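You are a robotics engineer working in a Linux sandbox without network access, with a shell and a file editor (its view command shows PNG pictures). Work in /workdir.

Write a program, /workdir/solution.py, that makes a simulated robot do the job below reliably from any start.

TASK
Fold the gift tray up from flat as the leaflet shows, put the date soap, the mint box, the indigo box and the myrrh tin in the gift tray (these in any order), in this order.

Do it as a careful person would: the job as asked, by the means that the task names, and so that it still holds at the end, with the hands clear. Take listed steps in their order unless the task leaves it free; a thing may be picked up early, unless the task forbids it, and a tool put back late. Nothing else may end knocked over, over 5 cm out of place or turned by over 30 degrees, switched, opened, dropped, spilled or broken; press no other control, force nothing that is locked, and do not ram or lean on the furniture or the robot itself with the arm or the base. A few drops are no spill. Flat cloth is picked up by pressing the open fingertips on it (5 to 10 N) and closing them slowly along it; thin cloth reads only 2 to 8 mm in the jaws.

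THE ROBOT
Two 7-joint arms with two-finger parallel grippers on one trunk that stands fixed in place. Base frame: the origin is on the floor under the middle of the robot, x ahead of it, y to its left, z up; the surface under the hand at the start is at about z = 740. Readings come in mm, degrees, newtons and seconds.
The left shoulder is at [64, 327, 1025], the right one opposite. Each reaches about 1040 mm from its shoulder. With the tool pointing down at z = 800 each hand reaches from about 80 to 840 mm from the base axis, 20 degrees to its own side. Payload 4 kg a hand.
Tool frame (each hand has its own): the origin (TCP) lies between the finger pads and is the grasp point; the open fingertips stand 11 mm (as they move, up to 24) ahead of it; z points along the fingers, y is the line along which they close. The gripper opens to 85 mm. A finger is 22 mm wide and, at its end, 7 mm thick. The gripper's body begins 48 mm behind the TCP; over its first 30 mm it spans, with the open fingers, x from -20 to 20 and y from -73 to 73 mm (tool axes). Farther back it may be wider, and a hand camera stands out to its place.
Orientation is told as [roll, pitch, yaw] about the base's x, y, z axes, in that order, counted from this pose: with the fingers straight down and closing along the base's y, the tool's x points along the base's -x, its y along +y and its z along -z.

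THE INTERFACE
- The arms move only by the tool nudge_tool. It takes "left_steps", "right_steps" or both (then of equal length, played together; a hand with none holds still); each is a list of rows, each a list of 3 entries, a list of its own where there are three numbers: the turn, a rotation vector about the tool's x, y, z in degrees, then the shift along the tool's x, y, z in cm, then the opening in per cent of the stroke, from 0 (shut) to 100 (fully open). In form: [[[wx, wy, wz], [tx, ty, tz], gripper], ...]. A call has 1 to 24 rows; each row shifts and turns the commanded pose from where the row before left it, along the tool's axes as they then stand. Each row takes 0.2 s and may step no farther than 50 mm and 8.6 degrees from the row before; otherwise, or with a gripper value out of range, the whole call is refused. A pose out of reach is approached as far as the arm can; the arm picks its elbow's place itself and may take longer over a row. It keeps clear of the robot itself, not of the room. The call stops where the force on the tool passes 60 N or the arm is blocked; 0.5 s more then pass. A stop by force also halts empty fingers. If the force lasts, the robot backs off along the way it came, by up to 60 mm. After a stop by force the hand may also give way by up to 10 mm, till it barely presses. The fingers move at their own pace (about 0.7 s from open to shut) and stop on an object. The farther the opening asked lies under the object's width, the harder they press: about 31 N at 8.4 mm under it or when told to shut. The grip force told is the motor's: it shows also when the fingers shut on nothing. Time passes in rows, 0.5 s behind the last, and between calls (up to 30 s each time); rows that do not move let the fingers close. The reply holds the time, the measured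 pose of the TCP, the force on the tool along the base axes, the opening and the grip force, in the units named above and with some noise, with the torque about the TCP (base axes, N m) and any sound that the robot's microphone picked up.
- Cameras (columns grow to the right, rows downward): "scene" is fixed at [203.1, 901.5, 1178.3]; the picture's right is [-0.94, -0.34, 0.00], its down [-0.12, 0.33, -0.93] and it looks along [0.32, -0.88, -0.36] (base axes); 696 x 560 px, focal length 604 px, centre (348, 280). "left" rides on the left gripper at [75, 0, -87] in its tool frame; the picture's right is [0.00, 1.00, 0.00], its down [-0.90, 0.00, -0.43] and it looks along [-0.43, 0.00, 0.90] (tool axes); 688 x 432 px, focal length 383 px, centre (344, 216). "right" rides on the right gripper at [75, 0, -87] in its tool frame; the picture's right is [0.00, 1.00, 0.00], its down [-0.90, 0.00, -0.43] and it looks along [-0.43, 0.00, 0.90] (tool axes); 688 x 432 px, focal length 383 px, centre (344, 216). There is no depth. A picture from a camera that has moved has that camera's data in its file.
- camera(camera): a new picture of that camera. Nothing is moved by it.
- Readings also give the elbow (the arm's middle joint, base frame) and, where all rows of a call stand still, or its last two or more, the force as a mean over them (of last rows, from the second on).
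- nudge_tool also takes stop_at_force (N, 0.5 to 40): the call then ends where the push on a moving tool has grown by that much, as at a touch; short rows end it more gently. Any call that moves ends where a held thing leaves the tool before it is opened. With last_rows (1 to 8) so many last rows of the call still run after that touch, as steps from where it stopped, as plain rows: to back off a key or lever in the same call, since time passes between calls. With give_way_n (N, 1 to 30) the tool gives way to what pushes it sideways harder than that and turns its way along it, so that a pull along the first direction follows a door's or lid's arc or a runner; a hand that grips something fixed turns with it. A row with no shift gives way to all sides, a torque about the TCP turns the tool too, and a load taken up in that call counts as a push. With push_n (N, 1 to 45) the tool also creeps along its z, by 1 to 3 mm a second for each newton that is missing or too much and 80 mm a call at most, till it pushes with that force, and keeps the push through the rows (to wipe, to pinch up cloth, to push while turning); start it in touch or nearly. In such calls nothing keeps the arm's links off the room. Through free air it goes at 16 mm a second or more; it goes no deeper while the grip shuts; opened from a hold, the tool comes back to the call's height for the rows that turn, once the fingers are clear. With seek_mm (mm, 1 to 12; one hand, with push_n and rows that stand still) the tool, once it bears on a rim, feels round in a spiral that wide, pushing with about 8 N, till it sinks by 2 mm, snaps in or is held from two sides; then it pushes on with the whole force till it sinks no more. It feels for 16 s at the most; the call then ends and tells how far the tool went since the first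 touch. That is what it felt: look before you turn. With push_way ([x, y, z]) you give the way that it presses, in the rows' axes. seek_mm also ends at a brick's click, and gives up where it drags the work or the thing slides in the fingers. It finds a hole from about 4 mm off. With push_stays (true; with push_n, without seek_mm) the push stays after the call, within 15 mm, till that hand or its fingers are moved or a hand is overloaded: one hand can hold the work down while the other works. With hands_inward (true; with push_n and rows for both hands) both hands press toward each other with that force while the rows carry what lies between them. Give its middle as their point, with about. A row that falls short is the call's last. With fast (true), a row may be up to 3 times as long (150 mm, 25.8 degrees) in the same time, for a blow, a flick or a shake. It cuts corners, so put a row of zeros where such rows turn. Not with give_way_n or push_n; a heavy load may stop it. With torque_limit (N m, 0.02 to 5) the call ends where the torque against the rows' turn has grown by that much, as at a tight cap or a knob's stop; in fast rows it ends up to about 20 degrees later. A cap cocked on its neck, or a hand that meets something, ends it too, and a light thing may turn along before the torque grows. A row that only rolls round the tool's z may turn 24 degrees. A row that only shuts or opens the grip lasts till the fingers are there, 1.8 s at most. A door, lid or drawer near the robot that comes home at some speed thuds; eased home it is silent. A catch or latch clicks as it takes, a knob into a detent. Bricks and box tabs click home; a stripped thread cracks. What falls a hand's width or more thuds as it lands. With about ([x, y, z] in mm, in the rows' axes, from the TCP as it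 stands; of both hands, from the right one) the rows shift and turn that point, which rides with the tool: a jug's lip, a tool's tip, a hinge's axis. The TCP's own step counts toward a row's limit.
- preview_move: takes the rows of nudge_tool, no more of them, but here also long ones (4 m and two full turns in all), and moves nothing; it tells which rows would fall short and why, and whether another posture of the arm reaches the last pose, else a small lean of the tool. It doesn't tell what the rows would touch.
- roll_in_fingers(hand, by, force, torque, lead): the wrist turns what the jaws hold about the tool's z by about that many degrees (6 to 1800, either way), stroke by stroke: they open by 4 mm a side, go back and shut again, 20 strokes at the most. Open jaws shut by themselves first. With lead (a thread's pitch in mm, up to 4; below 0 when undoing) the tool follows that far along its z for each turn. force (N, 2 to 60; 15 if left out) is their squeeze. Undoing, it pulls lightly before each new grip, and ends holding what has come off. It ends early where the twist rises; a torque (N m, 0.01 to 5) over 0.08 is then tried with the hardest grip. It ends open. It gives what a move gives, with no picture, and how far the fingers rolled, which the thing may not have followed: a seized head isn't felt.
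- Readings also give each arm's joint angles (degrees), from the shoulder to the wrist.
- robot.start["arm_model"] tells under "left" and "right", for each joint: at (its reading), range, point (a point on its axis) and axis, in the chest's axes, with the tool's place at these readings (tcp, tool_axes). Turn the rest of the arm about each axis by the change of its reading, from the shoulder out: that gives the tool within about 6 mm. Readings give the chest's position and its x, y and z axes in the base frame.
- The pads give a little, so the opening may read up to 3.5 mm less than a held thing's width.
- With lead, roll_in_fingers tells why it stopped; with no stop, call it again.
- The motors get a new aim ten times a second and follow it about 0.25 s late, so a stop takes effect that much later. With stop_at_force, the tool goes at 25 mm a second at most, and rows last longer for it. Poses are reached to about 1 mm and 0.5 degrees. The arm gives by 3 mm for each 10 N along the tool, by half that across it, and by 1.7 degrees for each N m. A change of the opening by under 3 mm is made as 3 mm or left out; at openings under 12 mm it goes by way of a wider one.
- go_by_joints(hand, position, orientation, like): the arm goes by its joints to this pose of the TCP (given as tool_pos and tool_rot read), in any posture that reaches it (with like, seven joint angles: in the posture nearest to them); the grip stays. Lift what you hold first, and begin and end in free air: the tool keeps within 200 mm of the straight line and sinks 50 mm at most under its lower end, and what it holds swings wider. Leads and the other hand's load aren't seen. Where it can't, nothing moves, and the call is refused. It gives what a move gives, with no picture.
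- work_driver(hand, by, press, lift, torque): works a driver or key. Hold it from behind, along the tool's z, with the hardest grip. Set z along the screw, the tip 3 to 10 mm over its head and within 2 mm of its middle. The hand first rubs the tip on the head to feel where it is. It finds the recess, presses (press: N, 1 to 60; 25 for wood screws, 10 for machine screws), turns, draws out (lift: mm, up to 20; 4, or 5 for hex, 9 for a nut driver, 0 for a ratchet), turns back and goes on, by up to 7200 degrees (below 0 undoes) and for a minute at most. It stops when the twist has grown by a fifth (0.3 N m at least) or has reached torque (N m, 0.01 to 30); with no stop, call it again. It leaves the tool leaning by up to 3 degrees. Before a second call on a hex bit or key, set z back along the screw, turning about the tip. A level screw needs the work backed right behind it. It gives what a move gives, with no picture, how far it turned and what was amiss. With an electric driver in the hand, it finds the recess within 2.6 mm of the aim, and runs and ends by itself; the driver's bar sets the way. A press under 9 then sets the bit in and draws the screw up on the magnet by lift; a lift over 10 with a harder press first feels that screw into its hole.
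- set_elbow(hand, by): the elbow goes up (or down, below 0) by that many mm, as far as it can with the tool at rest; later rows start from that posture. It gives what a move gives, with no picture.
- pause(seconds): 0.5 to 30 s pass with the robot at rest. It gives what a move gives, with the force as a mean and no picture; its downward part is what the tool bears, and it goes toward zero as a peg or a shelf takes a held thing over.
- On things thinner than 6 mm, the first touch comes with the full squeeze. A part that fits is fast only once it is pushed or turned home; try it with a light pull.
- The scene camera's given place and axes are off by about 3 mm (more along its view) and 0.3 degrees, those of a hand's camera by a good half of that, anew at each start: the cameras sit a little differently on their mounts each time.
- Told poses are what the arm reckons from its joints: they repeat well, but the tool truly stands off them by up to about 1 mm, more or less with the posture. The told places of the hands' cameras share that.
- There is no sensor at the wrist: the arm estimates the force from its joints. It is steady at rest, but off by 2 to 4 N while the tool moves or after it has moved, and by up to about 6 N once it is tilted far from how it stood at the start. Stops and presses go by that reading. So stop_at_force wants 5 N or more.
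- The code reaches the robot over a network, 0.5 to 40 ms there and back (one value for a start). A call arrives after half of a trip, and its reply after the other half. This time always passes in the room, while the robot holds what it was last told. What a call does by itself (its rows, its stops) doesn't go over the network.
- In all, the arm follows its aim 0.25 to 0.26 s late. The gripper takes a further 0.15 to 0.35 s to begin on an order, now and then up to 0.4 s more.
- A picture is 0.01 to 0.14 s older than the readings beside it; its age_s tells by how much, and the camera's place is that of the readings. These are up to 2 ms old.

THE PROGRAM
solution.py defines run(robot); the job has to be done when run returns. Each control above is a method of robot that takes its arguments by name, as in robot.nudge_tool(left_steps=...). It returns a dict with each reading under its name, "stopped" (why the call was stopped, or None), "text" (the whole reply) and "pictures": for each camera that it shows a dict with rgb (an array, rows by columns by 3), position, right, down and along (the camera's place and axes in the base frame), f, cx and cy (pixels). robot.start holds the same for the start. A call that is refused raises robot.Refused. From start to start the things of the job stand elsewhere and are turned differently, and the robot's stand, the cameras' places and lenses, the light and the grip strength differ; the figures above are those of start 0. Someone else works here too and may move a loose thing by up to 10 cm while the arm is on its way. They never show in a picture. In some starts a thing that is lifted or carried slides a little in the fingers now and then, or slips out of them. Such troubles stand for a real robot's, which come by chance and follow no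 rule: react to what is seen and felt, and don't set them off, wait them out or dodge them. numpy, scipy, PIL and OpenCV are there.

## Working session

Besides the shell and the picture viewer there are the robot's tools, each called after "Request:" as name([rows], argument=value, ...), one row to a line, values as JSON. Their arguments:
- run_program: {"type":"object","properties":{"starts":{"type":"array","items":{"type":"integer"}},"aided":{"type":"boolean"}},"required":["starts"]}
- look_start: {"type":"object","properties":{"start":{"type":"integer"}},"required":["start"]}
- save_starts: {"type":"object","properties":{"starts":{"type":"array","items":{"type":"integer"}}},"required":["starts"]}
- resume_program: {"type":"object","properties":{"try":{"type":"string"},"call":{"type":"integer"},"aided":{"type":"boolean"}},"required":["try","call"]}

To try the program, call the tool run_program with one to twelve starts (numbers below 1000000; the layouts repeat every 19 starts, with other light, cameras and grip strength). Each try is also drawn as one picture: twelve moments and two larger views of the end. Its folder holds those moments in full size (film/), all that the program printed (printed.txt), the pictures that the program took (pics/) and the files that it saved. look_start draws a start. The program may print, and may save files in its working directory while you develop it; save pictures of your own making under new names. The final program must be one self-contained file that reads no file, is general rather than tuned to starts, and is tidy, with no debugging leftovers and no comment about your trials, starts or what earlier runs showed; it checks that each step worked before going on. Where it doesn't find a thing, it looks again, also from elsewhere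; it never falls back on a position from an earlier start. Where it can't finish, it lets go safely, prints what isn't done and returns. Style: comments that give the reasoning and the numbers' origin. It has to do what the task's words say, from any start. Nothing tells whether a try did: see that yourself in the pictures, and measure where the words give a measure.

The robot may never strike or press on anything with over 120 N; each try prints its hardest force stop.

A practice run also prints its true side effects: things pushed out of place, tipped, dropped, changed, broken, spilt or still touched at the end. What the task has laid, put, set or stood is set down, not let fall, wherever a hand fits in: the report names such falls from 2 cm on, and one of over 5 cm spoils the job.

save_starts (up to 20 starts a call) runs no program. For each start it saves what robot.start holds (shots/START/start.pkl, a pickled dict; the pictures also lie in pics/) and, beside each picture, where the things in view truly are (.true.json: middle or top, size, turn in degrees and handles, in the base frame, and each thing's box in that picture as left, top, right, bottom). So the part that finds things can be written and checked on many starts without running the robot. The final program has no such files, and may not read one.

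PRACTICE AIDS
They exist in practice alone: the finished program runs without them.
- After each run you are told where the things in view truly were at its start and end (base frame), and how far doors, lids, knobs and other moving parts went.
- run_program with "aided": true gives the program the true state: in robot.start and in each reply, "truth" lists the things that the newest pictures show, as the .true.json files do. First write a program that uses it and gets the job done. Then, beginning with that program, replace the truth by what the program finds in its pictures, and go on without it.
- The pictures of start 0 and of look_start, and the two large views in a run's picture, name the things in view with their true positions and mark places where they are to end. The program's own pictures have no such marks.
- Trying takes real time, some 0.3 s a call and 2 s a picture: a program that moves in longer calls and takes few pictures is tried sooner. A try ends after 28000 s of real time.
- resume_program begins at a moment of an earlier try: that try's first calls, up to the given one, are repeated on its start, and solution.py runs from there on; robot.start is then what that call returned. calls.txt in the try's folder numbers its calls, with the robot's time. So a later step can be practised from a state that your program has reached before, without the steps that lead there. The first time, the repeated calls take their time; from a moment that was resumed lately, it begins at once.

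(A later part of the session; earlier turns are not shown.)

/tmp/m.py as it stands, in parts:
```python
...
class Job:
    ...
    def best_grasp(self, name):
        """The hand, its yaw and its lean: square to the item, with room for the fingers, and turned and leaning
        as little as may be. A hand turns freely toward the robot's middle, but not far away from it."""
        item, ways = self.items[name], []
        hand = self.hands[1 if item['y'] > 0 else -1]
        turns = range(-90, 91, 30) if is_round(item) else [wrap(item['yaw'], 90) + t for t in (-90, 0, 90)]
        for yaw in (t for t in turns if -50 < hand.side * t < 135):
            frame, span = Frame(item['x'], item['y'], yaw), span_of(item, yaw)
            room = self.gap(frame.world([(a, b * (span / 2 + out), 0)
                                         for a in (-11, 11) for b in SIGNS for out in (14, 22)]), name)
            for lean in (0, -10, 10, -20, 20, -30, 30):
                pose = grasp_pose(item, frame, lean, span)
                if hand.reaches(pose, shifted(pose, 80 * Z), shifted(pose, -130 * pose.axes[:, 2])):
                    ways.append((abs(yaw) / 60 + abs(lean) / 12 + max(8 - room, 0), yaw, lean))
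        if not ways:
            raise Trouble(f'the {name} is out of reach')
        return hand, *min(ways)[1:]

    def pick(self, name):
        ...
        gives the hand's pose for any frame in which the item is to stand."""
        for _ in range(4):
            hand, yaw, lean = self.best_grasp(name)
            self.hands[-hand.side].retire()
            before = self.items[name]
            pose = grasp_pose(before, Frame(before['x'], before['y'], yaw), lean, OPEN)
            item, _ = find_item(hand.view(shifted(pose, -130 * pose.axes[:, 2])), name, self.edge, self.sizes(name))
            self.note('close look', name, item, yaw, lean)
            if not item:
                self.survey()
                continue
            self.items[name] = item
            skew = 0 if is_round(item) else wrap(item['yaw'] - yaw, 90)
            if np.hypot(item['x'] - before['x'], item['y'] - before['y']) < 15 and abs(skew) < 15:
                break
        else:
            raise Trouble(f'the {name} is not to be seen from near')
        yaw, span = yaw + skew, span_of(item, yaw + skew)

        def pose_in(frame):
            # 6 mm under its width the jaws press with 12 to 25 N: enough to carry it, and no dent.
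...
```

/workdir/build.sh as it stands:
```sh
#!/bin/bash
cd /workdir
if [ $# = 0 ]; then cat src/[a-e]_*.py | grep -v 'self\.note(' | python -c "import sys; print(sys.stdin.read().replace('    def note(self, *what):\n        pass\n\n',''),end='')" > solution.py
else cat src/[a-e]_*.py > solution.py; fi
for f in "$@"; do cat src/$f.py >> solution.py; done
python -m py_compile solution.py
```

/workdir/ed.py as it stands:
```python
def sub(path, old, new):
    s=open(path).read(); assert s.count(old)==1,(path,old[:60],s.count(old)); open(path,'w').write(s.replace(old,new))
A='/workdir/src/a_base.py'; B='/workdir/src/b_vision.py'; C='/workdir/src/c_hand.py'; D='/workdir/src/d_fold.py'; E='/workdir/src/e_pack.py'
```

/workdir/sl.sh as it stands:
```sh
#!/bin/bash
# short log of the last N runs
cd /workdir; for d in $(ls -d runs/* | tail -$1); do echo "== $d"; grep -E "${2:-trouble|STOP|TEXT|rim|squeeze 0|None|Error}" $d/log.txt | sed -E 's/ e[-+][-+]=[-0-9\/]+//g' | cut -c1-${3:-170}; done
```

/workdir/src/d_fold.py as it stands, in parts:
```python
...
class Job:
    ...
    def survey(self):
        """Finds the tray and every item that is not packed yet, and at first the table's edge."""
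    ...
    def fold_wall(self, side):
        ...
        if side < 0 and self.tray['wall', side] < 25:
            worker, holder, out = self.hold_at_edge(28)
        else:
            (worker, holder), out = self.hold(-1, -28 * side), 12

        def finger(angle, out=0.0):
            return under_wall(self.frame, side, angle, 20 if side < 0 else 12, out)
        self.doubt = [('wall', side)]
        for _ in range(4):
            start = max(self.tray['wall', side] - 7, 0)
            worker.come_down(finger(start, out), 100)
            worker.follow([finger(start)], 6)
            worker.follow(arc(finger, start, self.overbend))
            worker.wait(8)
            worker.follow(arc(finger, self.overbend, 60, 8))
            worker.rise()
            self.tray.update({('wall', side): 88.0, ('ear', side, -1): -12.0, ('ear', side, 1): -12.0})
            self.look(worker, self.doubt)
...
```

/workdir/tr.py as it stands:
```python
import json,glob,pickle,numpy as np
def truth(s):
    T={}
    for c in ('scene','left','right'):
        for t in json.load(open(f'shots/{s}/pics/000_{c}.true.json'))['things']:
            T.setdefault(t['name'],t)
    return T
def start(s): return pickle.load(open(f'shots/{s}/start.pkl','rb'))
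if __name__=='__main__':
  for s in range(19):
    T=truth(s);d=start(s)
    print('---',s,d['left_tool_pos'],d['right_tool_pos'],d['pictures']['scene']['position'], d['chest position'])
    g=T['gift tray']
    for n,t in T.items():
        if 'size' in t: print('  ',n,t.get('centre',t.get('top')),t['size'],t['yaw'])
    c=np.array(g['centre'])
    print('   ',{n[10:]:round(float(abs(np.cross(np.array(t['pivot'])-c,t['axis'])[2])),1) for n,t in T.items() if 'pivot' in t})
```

Request:
resume_program(try="043_start17", call=362, aided=true)

```text
start 17: the program ran to its end; ended at 2503 s after 1572 calls; force stops 0; side effects: myrrh tin was dropped, not set down; myrrh tin was let fall 6 cm into its place; picture: runs/044_start17/film.png
truly, at the start (base frame, mm): gift tray middle [382.0, 42.0, 741.0], turned -88.0 degrees; date soap middle [279.0, 362.0, 757.0], turned -91.0 degrees; gift tray inside top [386.0, 42.0, 742.0], turned -88.0 degrees; mint box middle [549.0, 277.0, 762.0], turned -51.0 degrees; indigo box middle [458.0, -225.0, 755.0], turned 114.0 degrees; myrrh tin middle [621.0, -304.0, 756.0], turned 82.0 degrees; gift tray right back ear middle [478.0, -87.0, 741.0], turned to 0.0 degrees (shut 90.0, open 0.0); gift tray right inner wall middle [389.0, -146.0, 741.0], turned to 0.0 degrees (shut 90.0, open 0.0); gift tray right wall top middle [388.0, -118.0, 741.0], turned to 0.0 degrees (shut 90.0, open 0.0); gift tray right outer wall middle [387.0, -90.0, 741.0], turned to 0.0 degrees (shut 90.0, open 0.0); gift tray left back ear middle [468.0, 178.0, 741.0], turned to 0.0 degrees (shut 90.0, open 0.0); gift tray right front ear middle [297.0, -94.0, 741.0], turned to 0.0 degrees (shut 90.0, open 0.0); gift tray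 left inner wall middle [375.0, 230.0, 741.0], turned to 0.0 degrees (shut 90.0, open 0.0); gift tray back wall middle [474.0, 46.0, 741.0], turned to 0.0 degrees (shut 90.0, open 0.0); gift tray left wall top middle [376.0, 202.0, 741.0], turned to 0.0 degrees (shut 90.0, open 0.0); gift tray left outer wall middle [377.0, 174.0, 741.0], turned to 0.0 degrees (shut 90.0, open 0.0)
truly, at the end (base frame, mm): gift tray middle [401.0, 23.0, 741.0], turned -73.0 degrees; date soap middle [419.0, 71.0, 769.0], turned 42.0 degrees; gift tray inside top [405.0, 24.0, 742.0], turned -73.0 degrees; mint box middle [359.0, 54.0, 763.0], turned -73.0 degrees; indigo box middle [443.0, -9.0, 762.0], turned 107.0 degrees; myrrh tin middle [404.0, -120.0, 764.0], turned 140.0 degrees; gift tray left wall top middle [372.0, 122.0, 793.0], turned to 89.7 degrees (shut 90.0, open 0.0); gift tray left outer wall middle [371.0, 124.0, 767.0], turned to 89.5 degrees (shut 90.0, open 0.0); gift tray left inner wall middle [372.0, 120.0, 767.0], turned to 90.7 degrees (shut 90.0, open 0.0); gift tray right wall top middle [431.0, -77.0, 793.0], turned to 90.9 degrees (shut 90.0, open 0.0); gift tray right outer wall middle [432.0, -79.0, 767.0], turned to 89.5 degrees (shut 90.0, open 0.0)
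truly, parts that move: gift tray right back ear turns from 90 (shut) to 0 (open) degrees: 0 at the start, -27.7 to 147 on the way, 89.6 at the end; gift tray right inner wall turns from 90 (shut) to 0 (open) degrees: 0 at the start, -0.8 to 96.1 on the way, 88.3 at the end; gift tray right wall top turns from 90 (shut) to 0 (open) degrees: 0 at the start, 0 to 103.2 on the way, 90.9 at the end; gift tray right outer wall turns from 90 (shut) to 0 (open) degrees: 0 at the start, 0 to 90.8 on the way, 89.5 at the end; gift tray left back ear turns from 90 (shut) to 0 (open) degrees: 0 at the start, -27.7 to 146.3 on the way, 89.6 at the end; gift tray right front ear turns from 90 (shut) to 0 (open) degrees: 0 at the start, -22.6 to 148 on the way, 89.6 at the end; gift tray left inner wall turns from 90 (shut) to 0 (open) degrees: 0 at the start, 0 to 103.8 on the way, 90.7 at the end; gift tray back wall turns from 90 (shut) to 0 (open) degrees: 0 at the start, 0 to 149.9 on the way, 89.7 at the end
pack the date soap: the date soap is not between the fingers
pack the date soap: the date soap is not to be seen from near
pack the date soap: the date soap is not between the fingers
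pack the date soap: the date soap is not between the fingers
pack the myrrh tin: the myrrh tin is not to be seen from near
pack the myrrh tin: the myrrh tin is not to be seen from near
pack the myrrh tin: the myrrh tin is not to be seen from near
pack the myrrh tin: the myrrh tin is not to be seen from near
pack the myrrh tin: the myrrh tin is not to be seen from near
```

```bash
cd /workdir; cat $(ls -d runs/* | tail -1)/log.txt | grep -v track | sed -E 's/ [eotiw][-+]+=[-0-9\/]+//g' | cut -d'|' -f1 | cut -c1-160
```

```text
[376 667s] survey date 278,361 1.00 mint 548,277 1.00 indi 532,-234 1.00 myrr 618,-303 1.00
[378 670s] close look date soap [278.9 362.1  89.3] [279.0, 362.0, 757.0] -91.0 0 [-0.7 10. ]
[381 676s] gripped date soap 55 55.2 20.3 
DROPPED date soap {'centre': [367.0, 132.0, 767.0], 'tilt': 90, 'yaw': -75.0}
[399 695s] survey date 367,131 0.92 mint 548,277 1.00 indi 532,-234 1.00 myrr 618,-303 1.00
[401 700s] close look myrrh tin [ 620.5 -303.7    0. ] [621.0, -304.0, 756.0] 82.0 0 [0 0]
[404 707s] gripped myrrh tin 50 48.7 19.5 
DROPPED myrrh tin {'centre': [404.0, -120.0, 764.0], 'tilt': 87, 'yaw': 140.0}
[439 746s] survey date 366,132 0.93 mint 548,277 1.00 indi 533,-234 1.00 myrr 404,-117 0.87
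[441 750s] close look mint box [547.6 276.3 128.6] [549.0, 277.0, 762.0] -51.0 0 [40.5  0. ]
[444 756s] gripped mint box 52 51.2 15.7 
DROPPED mint box {'centre': [351.0, 30.0, 763.0], 'tilt': 90, 'yaw': -82.0}
[487 807s] survey date 366,130 0.90 mint 350,32 0.73 indi 532,-234 1.00 myrr 404,-117 0.87
[489 812s] close look indigo box [ 531.5 -234.7  113.5] [532.0, -236.0, 755.0] 114.0 0 [22.6  0. ]
[492 818s] gripped indigo box 50 49.3 16.5 
DROPPED indigo box {'centre': [486.0, -10.0, 760.0], 'tilt': 90, 'yaw': 94.0}
[534 874s] survey date 366,132 0.93 mint 350,32 0.77 indi 484,-4 0.94 myrr 405,-117 0.87
[536 878s] close look date soap None [367.0, 132.0, 767.0] 91.0 90 [16.5  0. ]
[572 923s] survey date 366,132 0.93 mint 350,32 0.75 indi 484,-4 0.94 myrr 404,-117 0.87
[574 927s] close look date soap [366.9 132.1  16.6] [367.0, 132.0, 767.0] 91.0 90 [15.7  0. ]
[577 936s] gripped date soap 34 40.3 34.1 
[578 937s] trouble pack the date soap the date soap is not between the fingers 
[610 976s] survey date 366,135 0.90 mint 359,36 1.00 indi 517,3 1.00 myrr 406,-126 0.96
[612 979s] close look date soap None [367.0, 135.0, 768.0] 106.0 90 [16.7  0. ]
[640 1011s] survey date 366,135 0.93 mint 359,37 1.00 indi 517,4 1.00 myrr 406,-124 1.00
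[642 1014s] close look date soap None [367.0, 135.0, 768.0] 106.0 90 [16.1  0. ]
[670 1048s] survey date 366,135 0.90 mint 364,34 0.94 indi 518,4 1.00 myrr 404,-125 0.92
[672 1051s] close look date soap None [367.0, 135.0, 768.0] 106.0 90 [16.3  0. ]
[700 1087s] survey date 366,135 0.95 mint 364,34 0.89 indi 518,4 1.00 myrr 405,-124 0.92
[702 1090s] close look date soap None [367.0, 135.0, 768.0] 106.0 90 [16.  0.]
[730 1120s] survey date 366,134 0.90 mint 358,37 1.00 indi 517,4 0.97 myrr 405,-125 1.00
[730 1120s] trouble pack the date soap the date soap is not to be seen from near 
[758 1150s] survey date 366,135 0.92 mint 364,34 0.89 indi 518,4 1.00 myrr 406,-124 0.88
[760 1153s] close look date soap None [367.0, 135.0, 768.0] 106.0 90 [16.1  0. ]
[788 1187s] survey date 365,135 0.95 mint 364,33 0.94 indi 517,3 1.00 myrr 404,-125 0.96
[790 1190s] close look date soap [366.3 134.9  16.3] [367.0, 135.0, 768.0] 106.0 90 [12.8  0. ]
[793 1199s] gripped date soap 34 40.3 33.6 
[794 1200s] trouble pack the date soap the date soap is not between the fingers 
[834 1249s] survey date 366,138 0.90 mint 363,38 0.94 indi 517,3 1.00 myrr 404,-123 0.83
[836 1253s] close look date soap [365.2 138.6  16.4] [366.0, 139.0, 768.0] 106.0 90 [16.4  0. ]
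[839 1263s] gripped date soap 34 40.3 34.3 
[840 1264s] trouble pack the date soap the date soap is not between the fingers 
[880 1313s] survey date 364,141 0.90 mint 362,41 0.94 indi 517,3 1.00 myrr 405,-118 0.71
[882 1318s] close look date soap [364.5 142.2  16.7] [364.0, 142.0, 768.0] 107.0 90 [106.5   0. ]
[885 1324s] gripped date soap 50 50.1 19.7 
[891 1334s] set down -0.2 50.1 19.9 
[929 1377s] survey mint 362,41 0.79 indi 517,4 1.00 myrr 403,-119 0.83
[931 1379s] close look mint box [357.8  43.4 105.7] [359.0, 44.0, 763.0] -73.0 90 [18.  0.]
[934 1385s] gripped mint box 52 51.2 16.4 
[940 1392s] set down -2.1 51.2 16.0 
[978 1434s] survey indi 517,3 1.00 myrr 403,-119 0.79
[980 1438s] close look indigo box [518.1  -0.2 113.9] [518.0, -1.0, 760.0] 113.0 90 [23.8  0. ]
[983 1443s] gripped indigo box 50 49.3 16.2 
[990 1452s] set down 0.8 49.3 16.4 
[1028 1495s] survey myrr 403,-119 0.79
[1030 1498s] close look myrrh tin None [404.0, -120.0, 764.0] 140.0 87 [-60   0]
[1066 1536s] survey myrr 402,-119 0.75
[1068 1538s] close look myrrh tin None [404.0, -120.0, 764.0] 140.0 87 [-60   0]
[1104 1576s] survey myrr 405,-118 0.73
[1106 1578s] close look myrrh tin None [404.0, -120.0, 764.0] 140.0 87 [-82.9   0. ]
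[1142 1620s] survey myrr 402,-111 0.71
[1144 1623s] close look myrrh tin None [404.0, -120.0, 764.0] 140.0 87 [-80.3   0. ]
[1180 1662s] survey myrr 403,-111 0.73
[1180 1662s] trouble pack the myrrh tin the myrrh tin is not to be seen from near 
[1216 1703s] survey myrr 403,-119 0.83
[1218 1706s] close look myrrh tin None [404.0, -120.0, 764.0] 140.0 87 [-60   0]
[1254 1748s] survey myrr 403,-118 0.79
[1256 1751s] close look myrrh tin None [404.0, -120.0, 764.0] 140.0 87 [-60   0]
[1292 1789s] survey myrr 403,-119 0.83
[1294 1792s] close look myrrh tin None [404.0, -120.0, 764.0] 140.0 87 [-60   0]
[1330 1831s] survey myrr 405,-124 0.79
[1332 1834s] close look myrrh tin None [404.0, -120.0, 764.0] 140.0 87 [-60   0]
[1368 1871s] survey myrr 402,-119 0.75
[1368 1871s] trouble pack the myrrh tin the myrrh tin is not to be seen from near 
[1404 1908s] survey myrr 403,-119 0.79
[1406 1910s] close look myrrh tin None [404.0, -120.0, 764.0] 140.0 87 [-60   0]
[1442 1952s] survey myrr 405,-118 0.71
[1444 1955s] close look myrrh tin None [404.0, -120.0, 764.0] 140.0 87 [-82.7   0. ]
[1480 1995s] survey myrr 405,-123 0.79
[1482 1998s] close look myrrh tin None [404.0, -120.0, 764.0] 140.0 87 [-60   0]
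[1518 2038s] survey myrr 402,-111 0.73
[1520 2042s] close look myrrh tin None [404.0, -120.0, 764.0] 140.0 87 [-82.6   0. ]
[1556 2080s] survey myrr 402,-111 0.78
[1556 2080s] trouble pack the myrrh tin the myrrh tin is not to be seen from near 
[1592 2122s] survey myrr 402,-119 0.79
[1594 2124s] close look myrrh tin None [404.0, -120.0, 764.0] 140.0 87 [-60   0]
[1630 2164s] survey myrr 402,-111 0.78
[1632 2167s] close look myrrh tin None [404.0, -120.0, 764.0] 140.0 87 [-83.   0.]
[1668 2206s] survey myrr 403,-119 0.75
[1670 2208s] close look myrrh tin None [404.0, -120.0, 764.0] 140.0 87 [-60   0]
[1706 2248s] survey myrr 402,-111 0.77
[1708 2251s] close look myrrh tin None [404.0, -120.0, 764.0] 140.0 87 [-79.9   0. ]
[1744 2291s] survey myrr 403,-119 0.79
[1744 2291s] trouble pack the myrrh tin the myrrh tin is not to be seen from near 
[1780 2331s] survey myrr 402,-119 0.83
[1782 2334s] close look myrrh tin None [404.0, -120.0, 764.0] 140.0 87 [-60   0]
[1818 2374s] survey myrr 403,-118 0.75
[1820 2376s] close look myrrh tin None [404.0, -120.0, 764.0] 140.0 87 [-60   0]
[1856 2417s] survey myrr 403,-119 0.79
[1858 2419s] close look myrrh tin None [404.0, -120.0, 764.0] 140.0 87 [-60   0]
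[1894 2458s] survey myrr 405,-117 0.71
[1896 2461s] close look myrrh tin None [404.0, -120.0, 764.0] 140.0 87 [-81.9   0. ]
[1932 2500s] survey myrr 403,-119 0.83
[1932 2500s] trouble pack the myrrh tin the myrrh tin is not to be seen from near 
```

```bash
cd /workdir && python - <<'EOF'
from ed import *
sub(E,"for out in (14, 22)]), name)","for out in (2, 7, 12, 17, 22)]), name)")
sub(E,"""        for _ in range(4):
            hand, yaw, lean = self.best_grasp(name)""","""        for looked in range(4):
            hand, yaw, lean = self.best_grasp(name)""")
sub(E,"""            if not item:
                self.survey()
                continue
            self.items[name] = item
""","""            if not item and not looked:
                self.survey()
                continue
            item = self.items[name] = item or before       # just seen from afar; from here a wall may hide it
""")
sub(E,"is not to be seen from near","does not stay in one place")
EOF
python mock.py | grep -v '{}'; ./build.sh z_debug; rm -rf runs/0[0-3]*/pics runs/044*/pics
```

```text
(no output)
```

Request:
run_program(starts=[39,40,42,43,44,45], aided=true)

```text
start 39: the program ran to its end; ended at 1042 s after 644 calls; force stops 0; side effects: none; picture: runs/045_start39/film.png
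truly, at the start (base frame, mm): gift tray middle [373.0, 31.0, 741.0], turned -78.0 degrees; date soap middle [495.0, 301.0, 757.0], turned 108.0 degrees; gift tray inside top [377.0, 32.0, 742.0], turned -78.0 degrees; mint box middle [299.0, 323.0, 762.0], turned 166.0 degrees; indigo box middle [648.0, -259.0, 755.0], turned 151.0 degrees; myrrh tin middle [354.0, -259.0, 756.0], turned 127.0 degrees; gift tray left back ear middle [433.0, 180.0, 741.0], turned to 0.0 degrees (shut 90.0, open 0.0); gift tray right inner wall middle [414.0, -153.0, 741.0], turned to 0.0 degrees (shut 90.0, open 0.0); gift tray left inner wall middle [333.0, 215.0, 741.0], turned to 0.0 degrees (shut 90.0, open 0.0); gift tray left wall top middle [339.0, 188.0, 741.0], turned to 0.0 degrees (shut 90.0, open 0.0); gift tray right wall top middle [408.0, -125.0, 741.0], turned to 0.0 degrees (shut 90.0, open 0.0); gift tray left outer wall middle [345.0, 160.0, 741.0], turned to 0.0 degrees (shut 90.0, open 0.0); gift tray right back ear middle [490.0, -79.0, 741.0], turned to 0.0 degrees (shut 90.0, open 0.0); gift tray right outer wall middle [402.0, -98.0, 741.0], turned to 0.0 degrees (shut 90.0, open 0.0); gift tray back wall middle [463.0, 51.0, 741.0], turned to 0.0 degrees (shut 90.0, open 0.0); gift tray right front ear middle [313.0, -118.0, 741.0], turned to 0.0 degrees (shut 90.0, open 0.0)
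truly, at the end (base frame, mm): gift tray middle [386.0, -6.0, 741.0], turned -89.0 degrees; date soap middle [417.0, 36.0, 759.0], turned 90.0 degrees; gift tray inside top [390.0, -6.0, 742.0], turned -89.0 degrees; mint box middle [355.0, 37.0, 764.0], turned -179.0 degrees; indigo box middle [418.0, -48.0, 757.0], turned -179.0 degrees; myrrh tin middle [357.0, -49.0, 758.0], turned 126.0 degrees; gift tray right wall top middle [387.0, -110.0, 793.0], turned to 88.4 degrees (shut 90.0, open 0.0); gift tray left wall top middle [385.0, 98.0, 793.0], turned to 89.0 degrees (shut 90.0, open 0.0); gift tray right outer wall middle [387.0, -112.0, 767.0], turned to 89.5 degrees (shut 90.0, open 0.0); gift tray right inner wall middle [387.0, -107.0, 768.0], turned to 90.8 degrees (shut 90.0, open 0.0); gift tray right front ear middle [350.0, -110.0, 766.0], turned to 89.6 degrees (shut 90.0, open 0.0); gift tray left outer wall middle [385.0, 100.0, 767.0], turned to 89.5 degrees (shut 90.0, open 0.0); gift tray left inner wall middle [385.0, 95.0, 768.0], turned to 90.2 degrees (shut 90.0, open 0.0); gift tray left front ear middle [348.0, 97.0, 766.0], turned to 89.6 degrees (shut 90.0, open 0.0); gift tray left back ear middle [422.0, 98.0, 766.0], turned to 89.6 degrees (shut 90.0, open 0.0)
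truly, parts that move: gift tray left back ear turns from 90 (shut) to 0 (open) degrees: 0 at the start, -27.7 to 147 on the way, 89.6 at the end; gift tray right inner wall turns from 90 (shut) to 0 (open) degrees: 0 at the start, 0 to 97.7 on the way, 90.8 at the end; gift tray left inner wall turns from 90 (shut) to 0 (open) degrees: 0 at the start, 0 to 97.7 on the way, 90.2 at the end; gift tray left wall top turns from 90 (shut) to 0 (open) degrees: 0 at the start, 0 to 103.8 on the way, 89 at the end; gift tray right wall top turns from 90 (shut) to 0 (open) degrees: 0 at the start, 0 to 98.8 on the way, 88.4 at the end; gift tray left outer wall turns from 90 (shut) to 0 (open) degrees: 0 at the start, -0.1 to 90.5 on the way, 89.5 at the end; gift tray right back ear turns from 90 (shut) to 0 (open) degrees: 0 at the start, -27.7 to 144 on the way, 89.6 at the end; gift tray right outer wall turns from 90 (shut) to 0 (open) degrees: 0 at the start, -0.1 to 91.1 on the way, 89.5 at the end
The tray is folded and packed.

start 40: the program ran to its end; ended at 796 s after 441 calls; force stops 0; side effects: none; picture: runs/045_start40/film.png
truly, at the start (base frame, mm): gift tray middle [436.0, -44.0, 741.0], turned -78.0 degrees; date soap middle [612.0, 182.0, 757.0], turned -16.0 degrees; gift tray inside top [439.0, -43.0, 742.0], turned -78.0 degrees; mint box middle [420.0, 326.0, 762.0], turned -138.0 degrees; indigo box middle [607.0, -305.0, 755.0], turned -81.0 degrees; myrrh tin middle [362.0, -323.0, 756.0], turned 36.0 degrees; gift tray left wall top middle [401.0, 113.0, 741.0], turned to 0.0 degrees (shut 90.0, open 0.0); gift tray left outer wall middle [407.0, 85.0, 741.0], turned to 0.0 degrees (shut 90.0, open 0.0);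 gift tray left back ear middle [495.0, 106.0, 741.0], turned to 0.0 degrees (shut 90.0, open 0.0); gift tray left inner wall middle [395.0, 140.0, 741.0], turned to 0.0 degrees (shut 90.0, open 0.0); gift tray right inner wall middle [476.0, -227.0, 741.0], turned to 0.0 degrees (shut 90.0, open 0.0); gift tray right wall top middle [470.0, -200.0, 741.0], turned to 0.0 degrees (shut 90.0, open 0.0); gift tray right outer wall middle [464.0, -172.0, 741.0], turned to 0.0 degrees (shut 90.0, open 0.0); gift tray right back ear middle [552.0, -154.0, 741.0], turned to 0.0 degrees (shut 90.0, open 0.0); gift tray left front ear middle [319.0, 67.0, 741.0], turned to 0.0 degrees (shut 90.0, open 0.0); gift tray right front ear middle [376.0, -193.0, 741.0], turned to 0.0 degrees (shut 90.0, open 0.0)
truly, at the end (base frame, mm): gift tray middle [393.0, -7.0, 741.0], turned -92.0 degrees; date soap middle [426.0, 34.0, 759.0], turned -2.0 degrees; gift tray inside top [397.0, -7.0, 742.0], turned -92.0 degrees; mint box middle [363.0, 37.0, 764.0], turned 179.0 degrees; indigo box middle [424.0, -51.0, 757.0], turned -92.0 degrees; myrrh tin middle [361.0, -49.0, 758.0], turned 34.0 degrees; gift tray right wall top middle [390.0, -110.0, 793.0], turned to 88.9 degrees (shut 90.0, open 0.0); gift tray left wall top middle [396.0, 97.0, 793.0], turned to 88.2 degrees (shut 90.0, open 0.0); gift tray right outer wall middle [390.0, -113.0, 767.0], turned to 89.5 degrees (shut 90.0, open 0.0); gift tray right inner wall middle [390.0, -107.0, 768.0], turned to 90.3 degrees (shut 90.0, open 0.0); gift tray right front ear middle [353.0, -109.0, 766.0], turned to 89.6 degrees (shut 90.0, open 0.0); gift tray left outer wall middle [396.0, 99.0, 767.0], turned to 89.5 degrees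 (shut 90.0, open 0.0); gift tray left front ear middle [359.0, 98.0, 766.0], turned to 89.6 degrees (shut 90.0, open 0.0); gift tray left inner wall middle [396.0, 94.0, 768.0], turned to 91.0 degrees (shut 90.0, open 0.0); gift tray left back ear middle [433.0, 96.0, 766.0], turned to 89.6 degrees (shut 90.0, open 0.0)
truly, parts that move: gift tray left wall top turns from 90 (shut) to 0 (open) degrees: 0 at the start, 0 to 103.9 on the way, 88.2 at the end; gift tray left outer wall turns from 90 (shut) to 0 (open) degrees: 0 at the start, 0 to 90.5 on the way, 89.5 at the end; gift tray left back ear turns from 90 (shut) to 0 (open) degrees: 0 at the start, -27.7 to 147.2 on the way, 89.6 at the end; gift tray left inner wall turns from 90 (shut) to 0 (open) degrees: 0 at the start, -0.1 to 105.1 on the way, 91 at the end; gift tray right inner wall turns from 90 (shut) to 0 (open) degrees: 0 at the start, -0.1 to 105.7 on the way, 90.3 at the end; gift tray right wall top turns from 90 (shut) to 0 (open) degrees: 0 at the start, -0.3 to 100.7 on the way, 88.9 at the end; gift tray right outer wall turns from 90 (shut) to 0 (open) degrees: 0 at the start, 0 to 89.7 on the way, 89.5 at the end; gift tray right back ear turns from 90 (shut) to 0 (open) degrees: 0 at the start, -27.7 to 140.3 on the way, 89.6 at the end
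The tray is folded and packed.

start 42: the program ran to its end; ended at 880 s after 522 calls; force stops 0; side effects: none; picture: runs/045_start42/film.png
truly, at the start (base frame, mm): gift tray middle [563.0, -37.0, 741.0], turned 99.0 degrees; date soap middle [416.0, 307.0, 757.0], turned -32.0 degrees; gift tray inside top [559.0, -37.0, 742.0], turned 99.0 degrees; mint box middle [628.0, 281.0, 762.0], turned -55.0 degrees; indigo box middle [722.0, -358.0, 755.0], turned -104.0 degrees; myrrh tin middle [749.0, -256.0, 756.0], turned 64.0 degrees; gift tray right inner wall middle [534.0, 149.0, 741.0], turned to 0.0 degrees (shut 90.0, open 0.0); gift tray right wall top middle [538.0, 122.0, 741.0], turned to 0.0 degrees (shut 90.0, open 0.0); gift tray right outer wall middle [543.0, 94.0, 741.0], turned to 0.0 degrees (shut 90.0, open 0.0); gift tray right back ear middle [453.0, 80.0, 741.0], turned to 0.0 degrees (shut 90.0, open 0.0); gift tray right front ear middle [632.0, 109.0, 741.0], turned to 0.0 degrees (shut 90.0, open 0.0); gift tray back wall middle [472.0, -51.0, 741.0], turned to 0.0 degrees (shut 90.0, open 0.0); gift tray front wall middle [654.0, -22.0, 741.0], turned to 0.0 degrees (shut 90.0, open 0.0); leaflet middle [868.0, 67.0, 873.0], turned -78.0 degrees
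truly, at the end (base frame, mm): gift tray middle [491.0, 12.0, 741.0], turned 98.0 degrees; date soap middle [515.0, 57.0, 759.0], turned 8.0 degrees; gift tray inside top [487.0, 11.0, 742.0], turned 98.0 degrees; mint box middle [455.0, 48.0, 764.0], turned -82.0 degrees; indigo box middle [526.0, -26.0, 757.0], turned -82.0 degrees; myrrh tin middle [467.0, -36.0, 758.0], turned 72.0 degrees; gift tray right wall top middle [476.0, 115.0, 793.0], turned to 88.6 degrees (shut 90.0, open 0.0); gift tray left wall top middle [505.0, -91.0, 793.0], turned to 88.5 degrees (shut 90.0, open 0.0); gift tray right back ear middle [440.0, 110.0, 766.0], turned to 89.6 degrees (shut 90.0, open 0.0); gift tray right outer wall middle [476.0, 117.0, 767.0], turned to 89.5 degrees (shut 90.0, open 0.0); gift tray right inner wall middle [477.0, 112.0, 768.0], turned to 90.6 degrees (shut 90.0, open 0.0); gift tray left back ear middle [468.0, -96.0, 766.0], turned to 89.6 degrees (shut 90.0, open 0.0)
truly, parts that move: gift tray right inner wall turns from 90 (shut) to 0 (open) degrees: 0 at the start, -0.4 to 100.4 on the way, 90.6 at the end; gift tray right wall top turns from 90 (shut) to 0 (open) degrees: 0 at the start, -0.1 to 103.8 on the way, 88.6 at the end; gift tray right outer wall turns from 90 (shut) to 0 (open) degrees: 0 at the start, 0 to 90.5 on the way, 89.5 at the end; gift tray right back ear turns from 90 (shut) to 0 (open) degrees: 0 at the start, -46.7 to 148.8 on the way, 89.6 at the end; gift tray right front ear turns from 90 (shut) to 0 (open) degrees: 0 at the start, -27.8 to 145.9 on the way, 89.6 at the end; gift tray back wall turns from 90 (shut) to 0 (open) degrees: 0 at the start, 0 to 154.1 on the way, 89.4 at the end; gift tray front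 wall turns from 90 (shut) to 0 (open) degrees: 0 at the start, 0 to 150.1 on the way, 89.4 at the end; gift tray left back ear turns from 90 (shut) to 0 (open) degrees: 0 at the start, -46.7 to 150.2 on the way, 89.6 at the end
The tray is folded and packed.

start 43: the program ran to its end; ended at 862 s after 518 calls; force stops 0; side effects: none; picture: runs/045_start43/film.png
truly, at the start (base frame, mm): gift tray middle [439.0, -63.0, 741.0], turned 80.0 degrees; date soap middle [385.0, 323.0, 757.0], turned -172.0 degrees; gift tray inside top [435.0, -62.0, 742.0], turned 80.0 degrees; mint box middle [479.0, 262.0, 762.0], turned 107.0 degrees; indigo box middle [631.0, -201.0, 755.0], turned -6.0 degrees; myrrh tin middle [529.0, -480.0, 756.0], turned 58.0 degrees; gift tray right inner wall middle [472.0, 122.0, 741.0], turned to 0.0 degrees (shut 90.0, open 0.0); gift tray right wall top middle [467.0, 95.0, 741.0], turned to 0.0 degrees (shut 90.0, open 0.0); gift tray left front ear middle [504.0, -210.0, 741.0], turned to 0.0 degrees (shut 90.0, open 0.0); gift tray right outer wall middle [462.0, 67.0, 741.0], turned to 0.0 degrees (shut 90.0, open 0.0); gift tray left outer wall middle [415.0, -193.0, 741.0], turned to 0.0 degrees (shut 90.0, open 0.0); gift tray left wall top middle [410.0, -221.0, 741.0], turned to 0.0 degrees (shut 90.0, open 0.0); gift tray right front ear middle [552.0, 51.0, 741.0], turned to 0.0 degrees (shut 90.0, open 0.0); gift tray left inner wall middle [405.0, -248.0, 741.0], turned to 0.0 degrees (shut 90.0, open 0.0); gift tray right back ear middle [373.0, 84.0, 741.0], turned to 0.0 degrees (shut 90.0, open 0.0); gift tray front wall middle [529.0, -79.0, 741.0], turned to 0.0 degrees (shut 90.0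, open 0.0)
truly, at the end (base frame, mm): gift tray middle [390.0, 15.0, 741.0], turned 98.0 degrees; date soap middle [415.0, 59.0, 759.0], turned -172.0 degrees; gift tray inside top [386.0, 14.0, 742.0], turned 98.0 degrees; mint box middle [355.0, 53.0, 764.0], turned 99.0 degrees; indigo box middle [426.0, -22.0, 757.0], turned 8.0 degrees; myrrh tin middle [366.0, -31.0, 758.0], turned 66.0 degrees; gift tray right wall top middle [376.0, 118.0, 793.0], turned to 88.6 degrees (shut 90.0, open 0.0); gift tray left wall top middle [404.0, -88.0, 793.0], turned to 88.9 degrees (shut 90.0, open 0.0); gift tray right outer wall middle [376.0, 120.0, 767.0], turned to 89.5 degrees (shut 90.0, open 0.0); gift tray right front ear middle [413.0, 122.0, 766.0], turned to 89.6 degrees (shut 90.0, open 0.0); gift tray right inner wall middle [376.0, 115.0, 768.0], turned to 90.6 degrees (shut 90.0, open 0.0); gift tray right back ear middle [339.0, 112.0, 766.0], turned to 89.6 degrees (shut 90.0, open 0.0); gift tray left back ear middle [367.0, -93.0, 766.0], turned to 89.6 degrees (shut 90.0, open 0.0); gift tray left outer wall middle [404.0, -90.0, 767.0], turned to 89.5 degrees (shut 90.0, open 0.0); gift tray left inner wall middle [404.0, -85.0, 768.0], turned to 90.3 degrees (shut 90.0, open 0.0)
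truly, parts that move: gift tray right inner wall turns from 90 (shut) to 0 (open) degrees: 0 at the start, -0.1 to 105.7 on the way, 90.6 at the end; gift tray right wall top turns from 90 (shut) to 0 (open) degrees: 0 at the start, 0 to 103.5 on the way, 88.6 at the end; gift tray left front ear turns from 90 (shut) to 0 (open) degrees: 0 at the start, -28 to 141 on the way, 89.6 at the end; gift tray right outer wall turns from 90 (shut) to 0 (open) degrees: 0 at the start, 0 to 90.5 on the way, 89.5 at the end; gift tray left outer wall turns from 90 (shut) to 0 (open) degrees: 0 at the start, 0 to 90.6 on the way, 89.5 at the end; gift tray left wall top turns from 90 (shut) to 0 (open) degrees: 0 at the start, 0 to 103.7 on the way, 88.9 at the end; gift tray right front ear turns from 90 (shut) to 0 (open) degrees: 0 at the start, -28 to 147.6 on the way, 89.6 at the end; gift tray left inner wall turns from 90 (shut) to 0 (open) degrees: 0 at the start, 0 to 95.7 on the way, 90.3 at the end
The tray is folded and packed.

start 44: the program ran to its end; ended at 814 s after 466 calls; force stops 0; side effects: none; picture: runs/045_start44/film.png
truly, at the start (base frame, mm): gift tray middle [562.0, -154.0, 741.0], turned 80.0 degrees; date soap middle [679.0, 201.0, 757.0], turned 60.0 degrees; gift tray inside top [558.0, -154.0, 742.0], turned 80.0 degrees; mint box middle [645.0, 119.0, 762.0], turned 132.0 degrees; indigo box middle [383.0, -508.0, 755.0], turned 126.0 degrees; myrrh tin middle [643.0, -554.0, 756.0], turned 68.0 degrees; gift tray left inner wall middle [528.0, -340.0, 741.0], turned to 0.0 degrees (shut 90.0, open 0.0); gift tray right back ear middle [497.0, -8.0, 741.0], turned to 0.0 degrees (shut 90.0, open 0.0);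 gift tray left wall top middle [533.0, -312.0, 741.0], turned to 0.0 degrees (shut 90.0, open 0.0); gift tray right inner wall middle [596.0, 31.0, 741.0], turned to 0.0 degrees (shut 90.0, open 0.0); gift tray left outer wall middle [538.0, -284.0, 741.0], turned to 0.0 degrees (shut 90.0, open 0.0); gift tray right wall top middle [591.0, 3.0, 741.0], turned to 0.0 degrees (shut 90.0, open 0.0); gift tray left back ear middle [449.0, -269.0, 741.0], turned to 0.0 degrees (shut 90.0, open 0.0); gift tray right outer wall middle [586.0, -25.0, 741.0], turned to 0.0 degrees (shut 90.0, open 0.0); gift tray left front ear middle [627.0, -301.0, 741.0], turned to 0.0 degrees (shut 90.0, open 0.0); gift tray back wall middle [471.0, -138.0, 741.0], turned to 0.0 degrees (shut 90.0, open 0.0)
truly, at the end (base frame, mm): gift tray middle [471.0, -13.0, 741.0], turned 85.0 degrees; date soap middle [505.0, 26.0, 759.0], turned 85.0 degrees; gift tray inside top [467.0, -13.0, 742.0], turned 85.0 degrees; mint box middle [444.0, 32.0, 764.0], turned 85.0 degrees; indigo box middle [500.0, -56.0, 757.0], turned 85.0 degrees; myrrh tin middle [437.0, -53.0, 758.0], turned 63.0 degrees; gift tray left wall top middle [462.0, -116.0, 793.0], turned to 88.4 degrees (shut 90.0, open 0.0); gift tray right wall top middle [479.0, 91.0, 793.0], turned to 89.0 degrees (shut 90.0, open 0.0); gift tray left back ear middle [425.0, -113.0, 766.0], turned to 89.6 degrees (shut 90.0, open 0.0); gift tray left outer wall middle [462.0, -119.0, 767.0], turned to 89.5 degrees (shut 90.0, open 0.0); gift tray left inner wall middle [462.0, -113.0, 768.0], turned to 90.8 degrees (shut 90.0, open 0.0); gift tray right back ear middle [442.0, 93.0, 766.0], turned to 89.6 degrees (shut 90.0,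 open 0.0)
truly, parts that move: gift tray left inner wall turns from 90 (shut) to 0 (open) degrees: 0 at the start, -0.3 to 107.4 on the way, 90.8 at the end; gift tray right back ear turns from 90 (shut) to 0 (open) degrees: 0 at the start, -34.3 to 146.7 on the way, 89.6 at the end; gift tray left wall top turns from 90 (shut) to 0 (open) degrees: 0 at the start, 0 to 102.1 on the way, 88.4 at the end; gift tray right inner wall turns from 90 (shut) to 0 (open) degrees: 0 at the start, 0 to 105.3 on the way, 90.2 at the end; gift tray left outer wall turns from 90 (shut) to 0 (open) degrees: 0 at the start, 0 to 90.7 on the way, 89.5 at the end; gift tray right wall top turns from 90 (shut) to 0 (open) degrees: 0 at the start, 0 to 103.9 on the way, 89 at the end; gift tray left back ear turns from 90 (shut) to 0 (open) degrees: 0 at the start, -34.3 to 155 on the way, 89.6 at the end; gift tray right outer wall turns from 90 (shut) to 0 (open) degrees: 0 at the start, 0 to 90.5 on the way, 89.5 at the end
The tray is folded and packed.

start 45: the program ran to its end; ended at 975 s after 590 calls; force stops 0; side effects: none; picture: runs/045_start45/film.png
truly, at the start (base frame, mm): gift tray middle [585.0, -18.0, 741.0], turned -118.0 degrees; date soap middle [482.0, 251.0, 757.0], turned 158.0 degrees; gift tray inside top [588.0, -20.0, 742.0], turned -118.0 degrees; mint box middle [658.0, 224.0, 762.0], turned 104.0 degrees; indigo box middle [684.0, -411.0, 755.0], turned 62.0 degrees; myrrh tin middle [784.0, -265.0, 756.0], turned -113.0 degrees; gift tray left front ear middle [569.0, 142.0, 741.0], turned to 0.0 degrees (shut 90.0, open 0.0); gift tray right inner wall middle [495.0, -184.0, 741.0], turned to 0.0 degrees (shut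 90.0, open 0.0); gift tray right wall top middle [508.0, -159.0, 741.0], turned to 0.0 degrees (shut 90.0, open 0.0); gift tray right outer wall middle [522.0, -134.0, 741.0], turned to 0.0 degrees (shut 90.0, open 0.0); gift tray right back ear middle [601.0, -178.0, 741.0], turned to 0.0 degrees (shut 90.0, open 0.0); gift tray right front ear middle [442.0, -92.0, 741.0], turned to 0.0 degrees (shut 90.0, open 0.0); gift tray left wall top middle [661.0, 123.0, 741.0], turned to 0.0 degrees (shut 90.0, open 0.0); gift tray front wall middle [504.0, 26.0, 741.0], turned to 0.0 degrees (shut 90.0, open 0.0); gift tray left outer wall middle [648.0, 98.0, 741.0], turned to 0.0 degrees (shut 90.0, open 0.0); gift tray left inner wall middle [675.0, 147.0, 741.0], turned to 0.0 degrees (shut 90.0, open 0.0)
truly, at the end (base frame, mm): gift tray middle [459.0, -10.0, 741.0], turned -95.0 degrees; date soap middle [494.0, 28.0, 759.0], turned 175.0 degrees; gift tray inside top [463.0, -10.0, 742.0], turned -95.0 degrees; mint box middle [433.0, 34.0, 764.0], turned 85.0 degrees; indigo box middle [487.0, -55.0, 757.0], turned 86.0 degrees; myrrh tin middle [422.0, -49.0, 758.0], turned -119.0 degrees; gift tray right wall top middle [450.0, -113.0, 793.0], turned to 89.7 degrees (shut 90.0, open 0.0); gift tray left wall top middle [469.0, 93.0, 793.0], turned to 88.6 degrees (shut 90.0, open 0.0); gift tray right front ear middle [413.0, -110.0, 766.0], turned to 89.6 degrees (shut 90.0, open 0.0); gift tray right outer wall middle [449.0, -116.0, 767.0], turned to 89.5 degrees (shut 90.0, open 0.0); gift tray right inner wall middle [450.0, -111.0, 767.0], turned to 89.5 degrees (shut 90.0, open 0.0); gift tray left front ear middle [432.0, 97.0, 766.0], turned to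 89.6 degrees (shut 90.0, open 0.0); gift tray right back ear middle [486.0, -117.0, 766.0], turned to 89.6 degrees (shut 90.0, open 0.0); gift tray left outer wall middle [469.0, 95.0, 767.0], turned to 89.5 degrees (shut 90.0, open 0.0)
truly, parts that move: gift tray left front ear turns from 90 (shut) to 0 (open) degrees: 0 at the start, -39.1 to 150.1 on the way, 89.6 at the end; gift tray right inner wall turns from 90 (shut) to 0 (open) degrees: 0 at the start, 0 to 101.3 on the way, 89.5 at the end; gift tray right wall top turns from 90 (shut) to 0 (open) degrees: 0 at the start, 0 to 103.4 on the way, 89.7 at the end; gift tray right outer wall turns from 90 (shut) to 0 (open) degrees: 0 at the start, 0 to 90.4 on the way, 89.5 at the end; gift tray right back ear turns from 90 (shut) to 0 (open) degrees: 0 at the start, -27.7 to 147 on the way, 89.6 at the end; gift tray right front ear turns from 90 (shut) to 0 (open) degrees: 0 at the start, -39.1 to 148.5 on the way, 89.6 at the end; gift tray left wall top turns from 90 (shut) to 0 (open) degrees: 0 at the start, 0 to 103.9 on the way, 88.6 at the end; gift tray front wall turns from 90 (shut) to 0 (open) degrees: 0 at the start, 0 to 152.4 on the way, 89.3 at the end
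close the left end: the left hand met something at [464.  75. 815.]
The tray is folded and packed.
```

```bash
cd /workdir; ./sl.sh 6 "trouble|STOP|rim|None|Error" 150
```

```text
== runs/045_start39
[118 166s] rim 11.4 30.0 | x=339 y=-3 yaw=-2 | F [-1  3 15] [ 0 -1  2]
[196 300s] rim 10.7 30.6 | x=338 y=-2 yaw=-1 w+=20 | F [-2  3 21] [ 0 -1  1]
== runs/045_start40
[106 162s] rim 10.2 62.3 | x=371 y=-7 yaw=-2 | F [-5  6 16] [-1 -1  0]
[137 217s] rim 11.4 61.2 | x=370 y=-5 yaw=-2 w+=20 | F [-5  4 20] [0 0 1]
== runs/045_start42
[99 159s] rim 10.8 183.9 | x=484 y=12 yaw=6 | F [-4  2 14] [-3  1  1]
[138 223s] rim 12.1 182.5 | x=482 y=14 yaw=7 w+=20 | F [-5  3 21] [-1  2  1]
[488 836s] close look myrrh tin None [749.0, -256.0, 756.0] 64.0 0 [  0 -10]
[502 851s] close look myrrh tin None [749.0, -256.0, 756.0] 64.0 0 [  0 -10]
== runs/045_start43
[99 145s] rim 11.1 50.4 | x=351 y=10 yaw=6 | F [-4  2 15] [0 0 2]
[140 214s] rim 11.7 49.6 | x=350 y=13 yaw=6 w+=20 | F [-3  2 20] [0 0 1]
== runs/045_start44
[66 120s] rim 15.4 149.6 | x=462 y=-11 yaw=-6 | F [-5  2 14] [ 1 -2  1]
[96 169s] rim 12.5 152.4 | x=465 y=-12 yaw=-6 w+=20 | F [-5  2 20] [-1 -2  2]
== runs/045_start45
[124 179s] rim 10.8 152.6 | x=464 y=-9 yaw=-5 | F [-7  4 14] [ 0 -1 -1]
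[174 263s] rim 11.8 151.5 | x=463 y=-10 yaw=-5 w+=20 | F [-5  4 21] [-1 -1  0]
[429 754s] trouble close the left end the left hand met something at [464.  75. 815.] | x=460 y=-10 yaw=-5 i+=60 i-=90 t+=58 o-=90 o+=51 t-=90 w-=87 |
```

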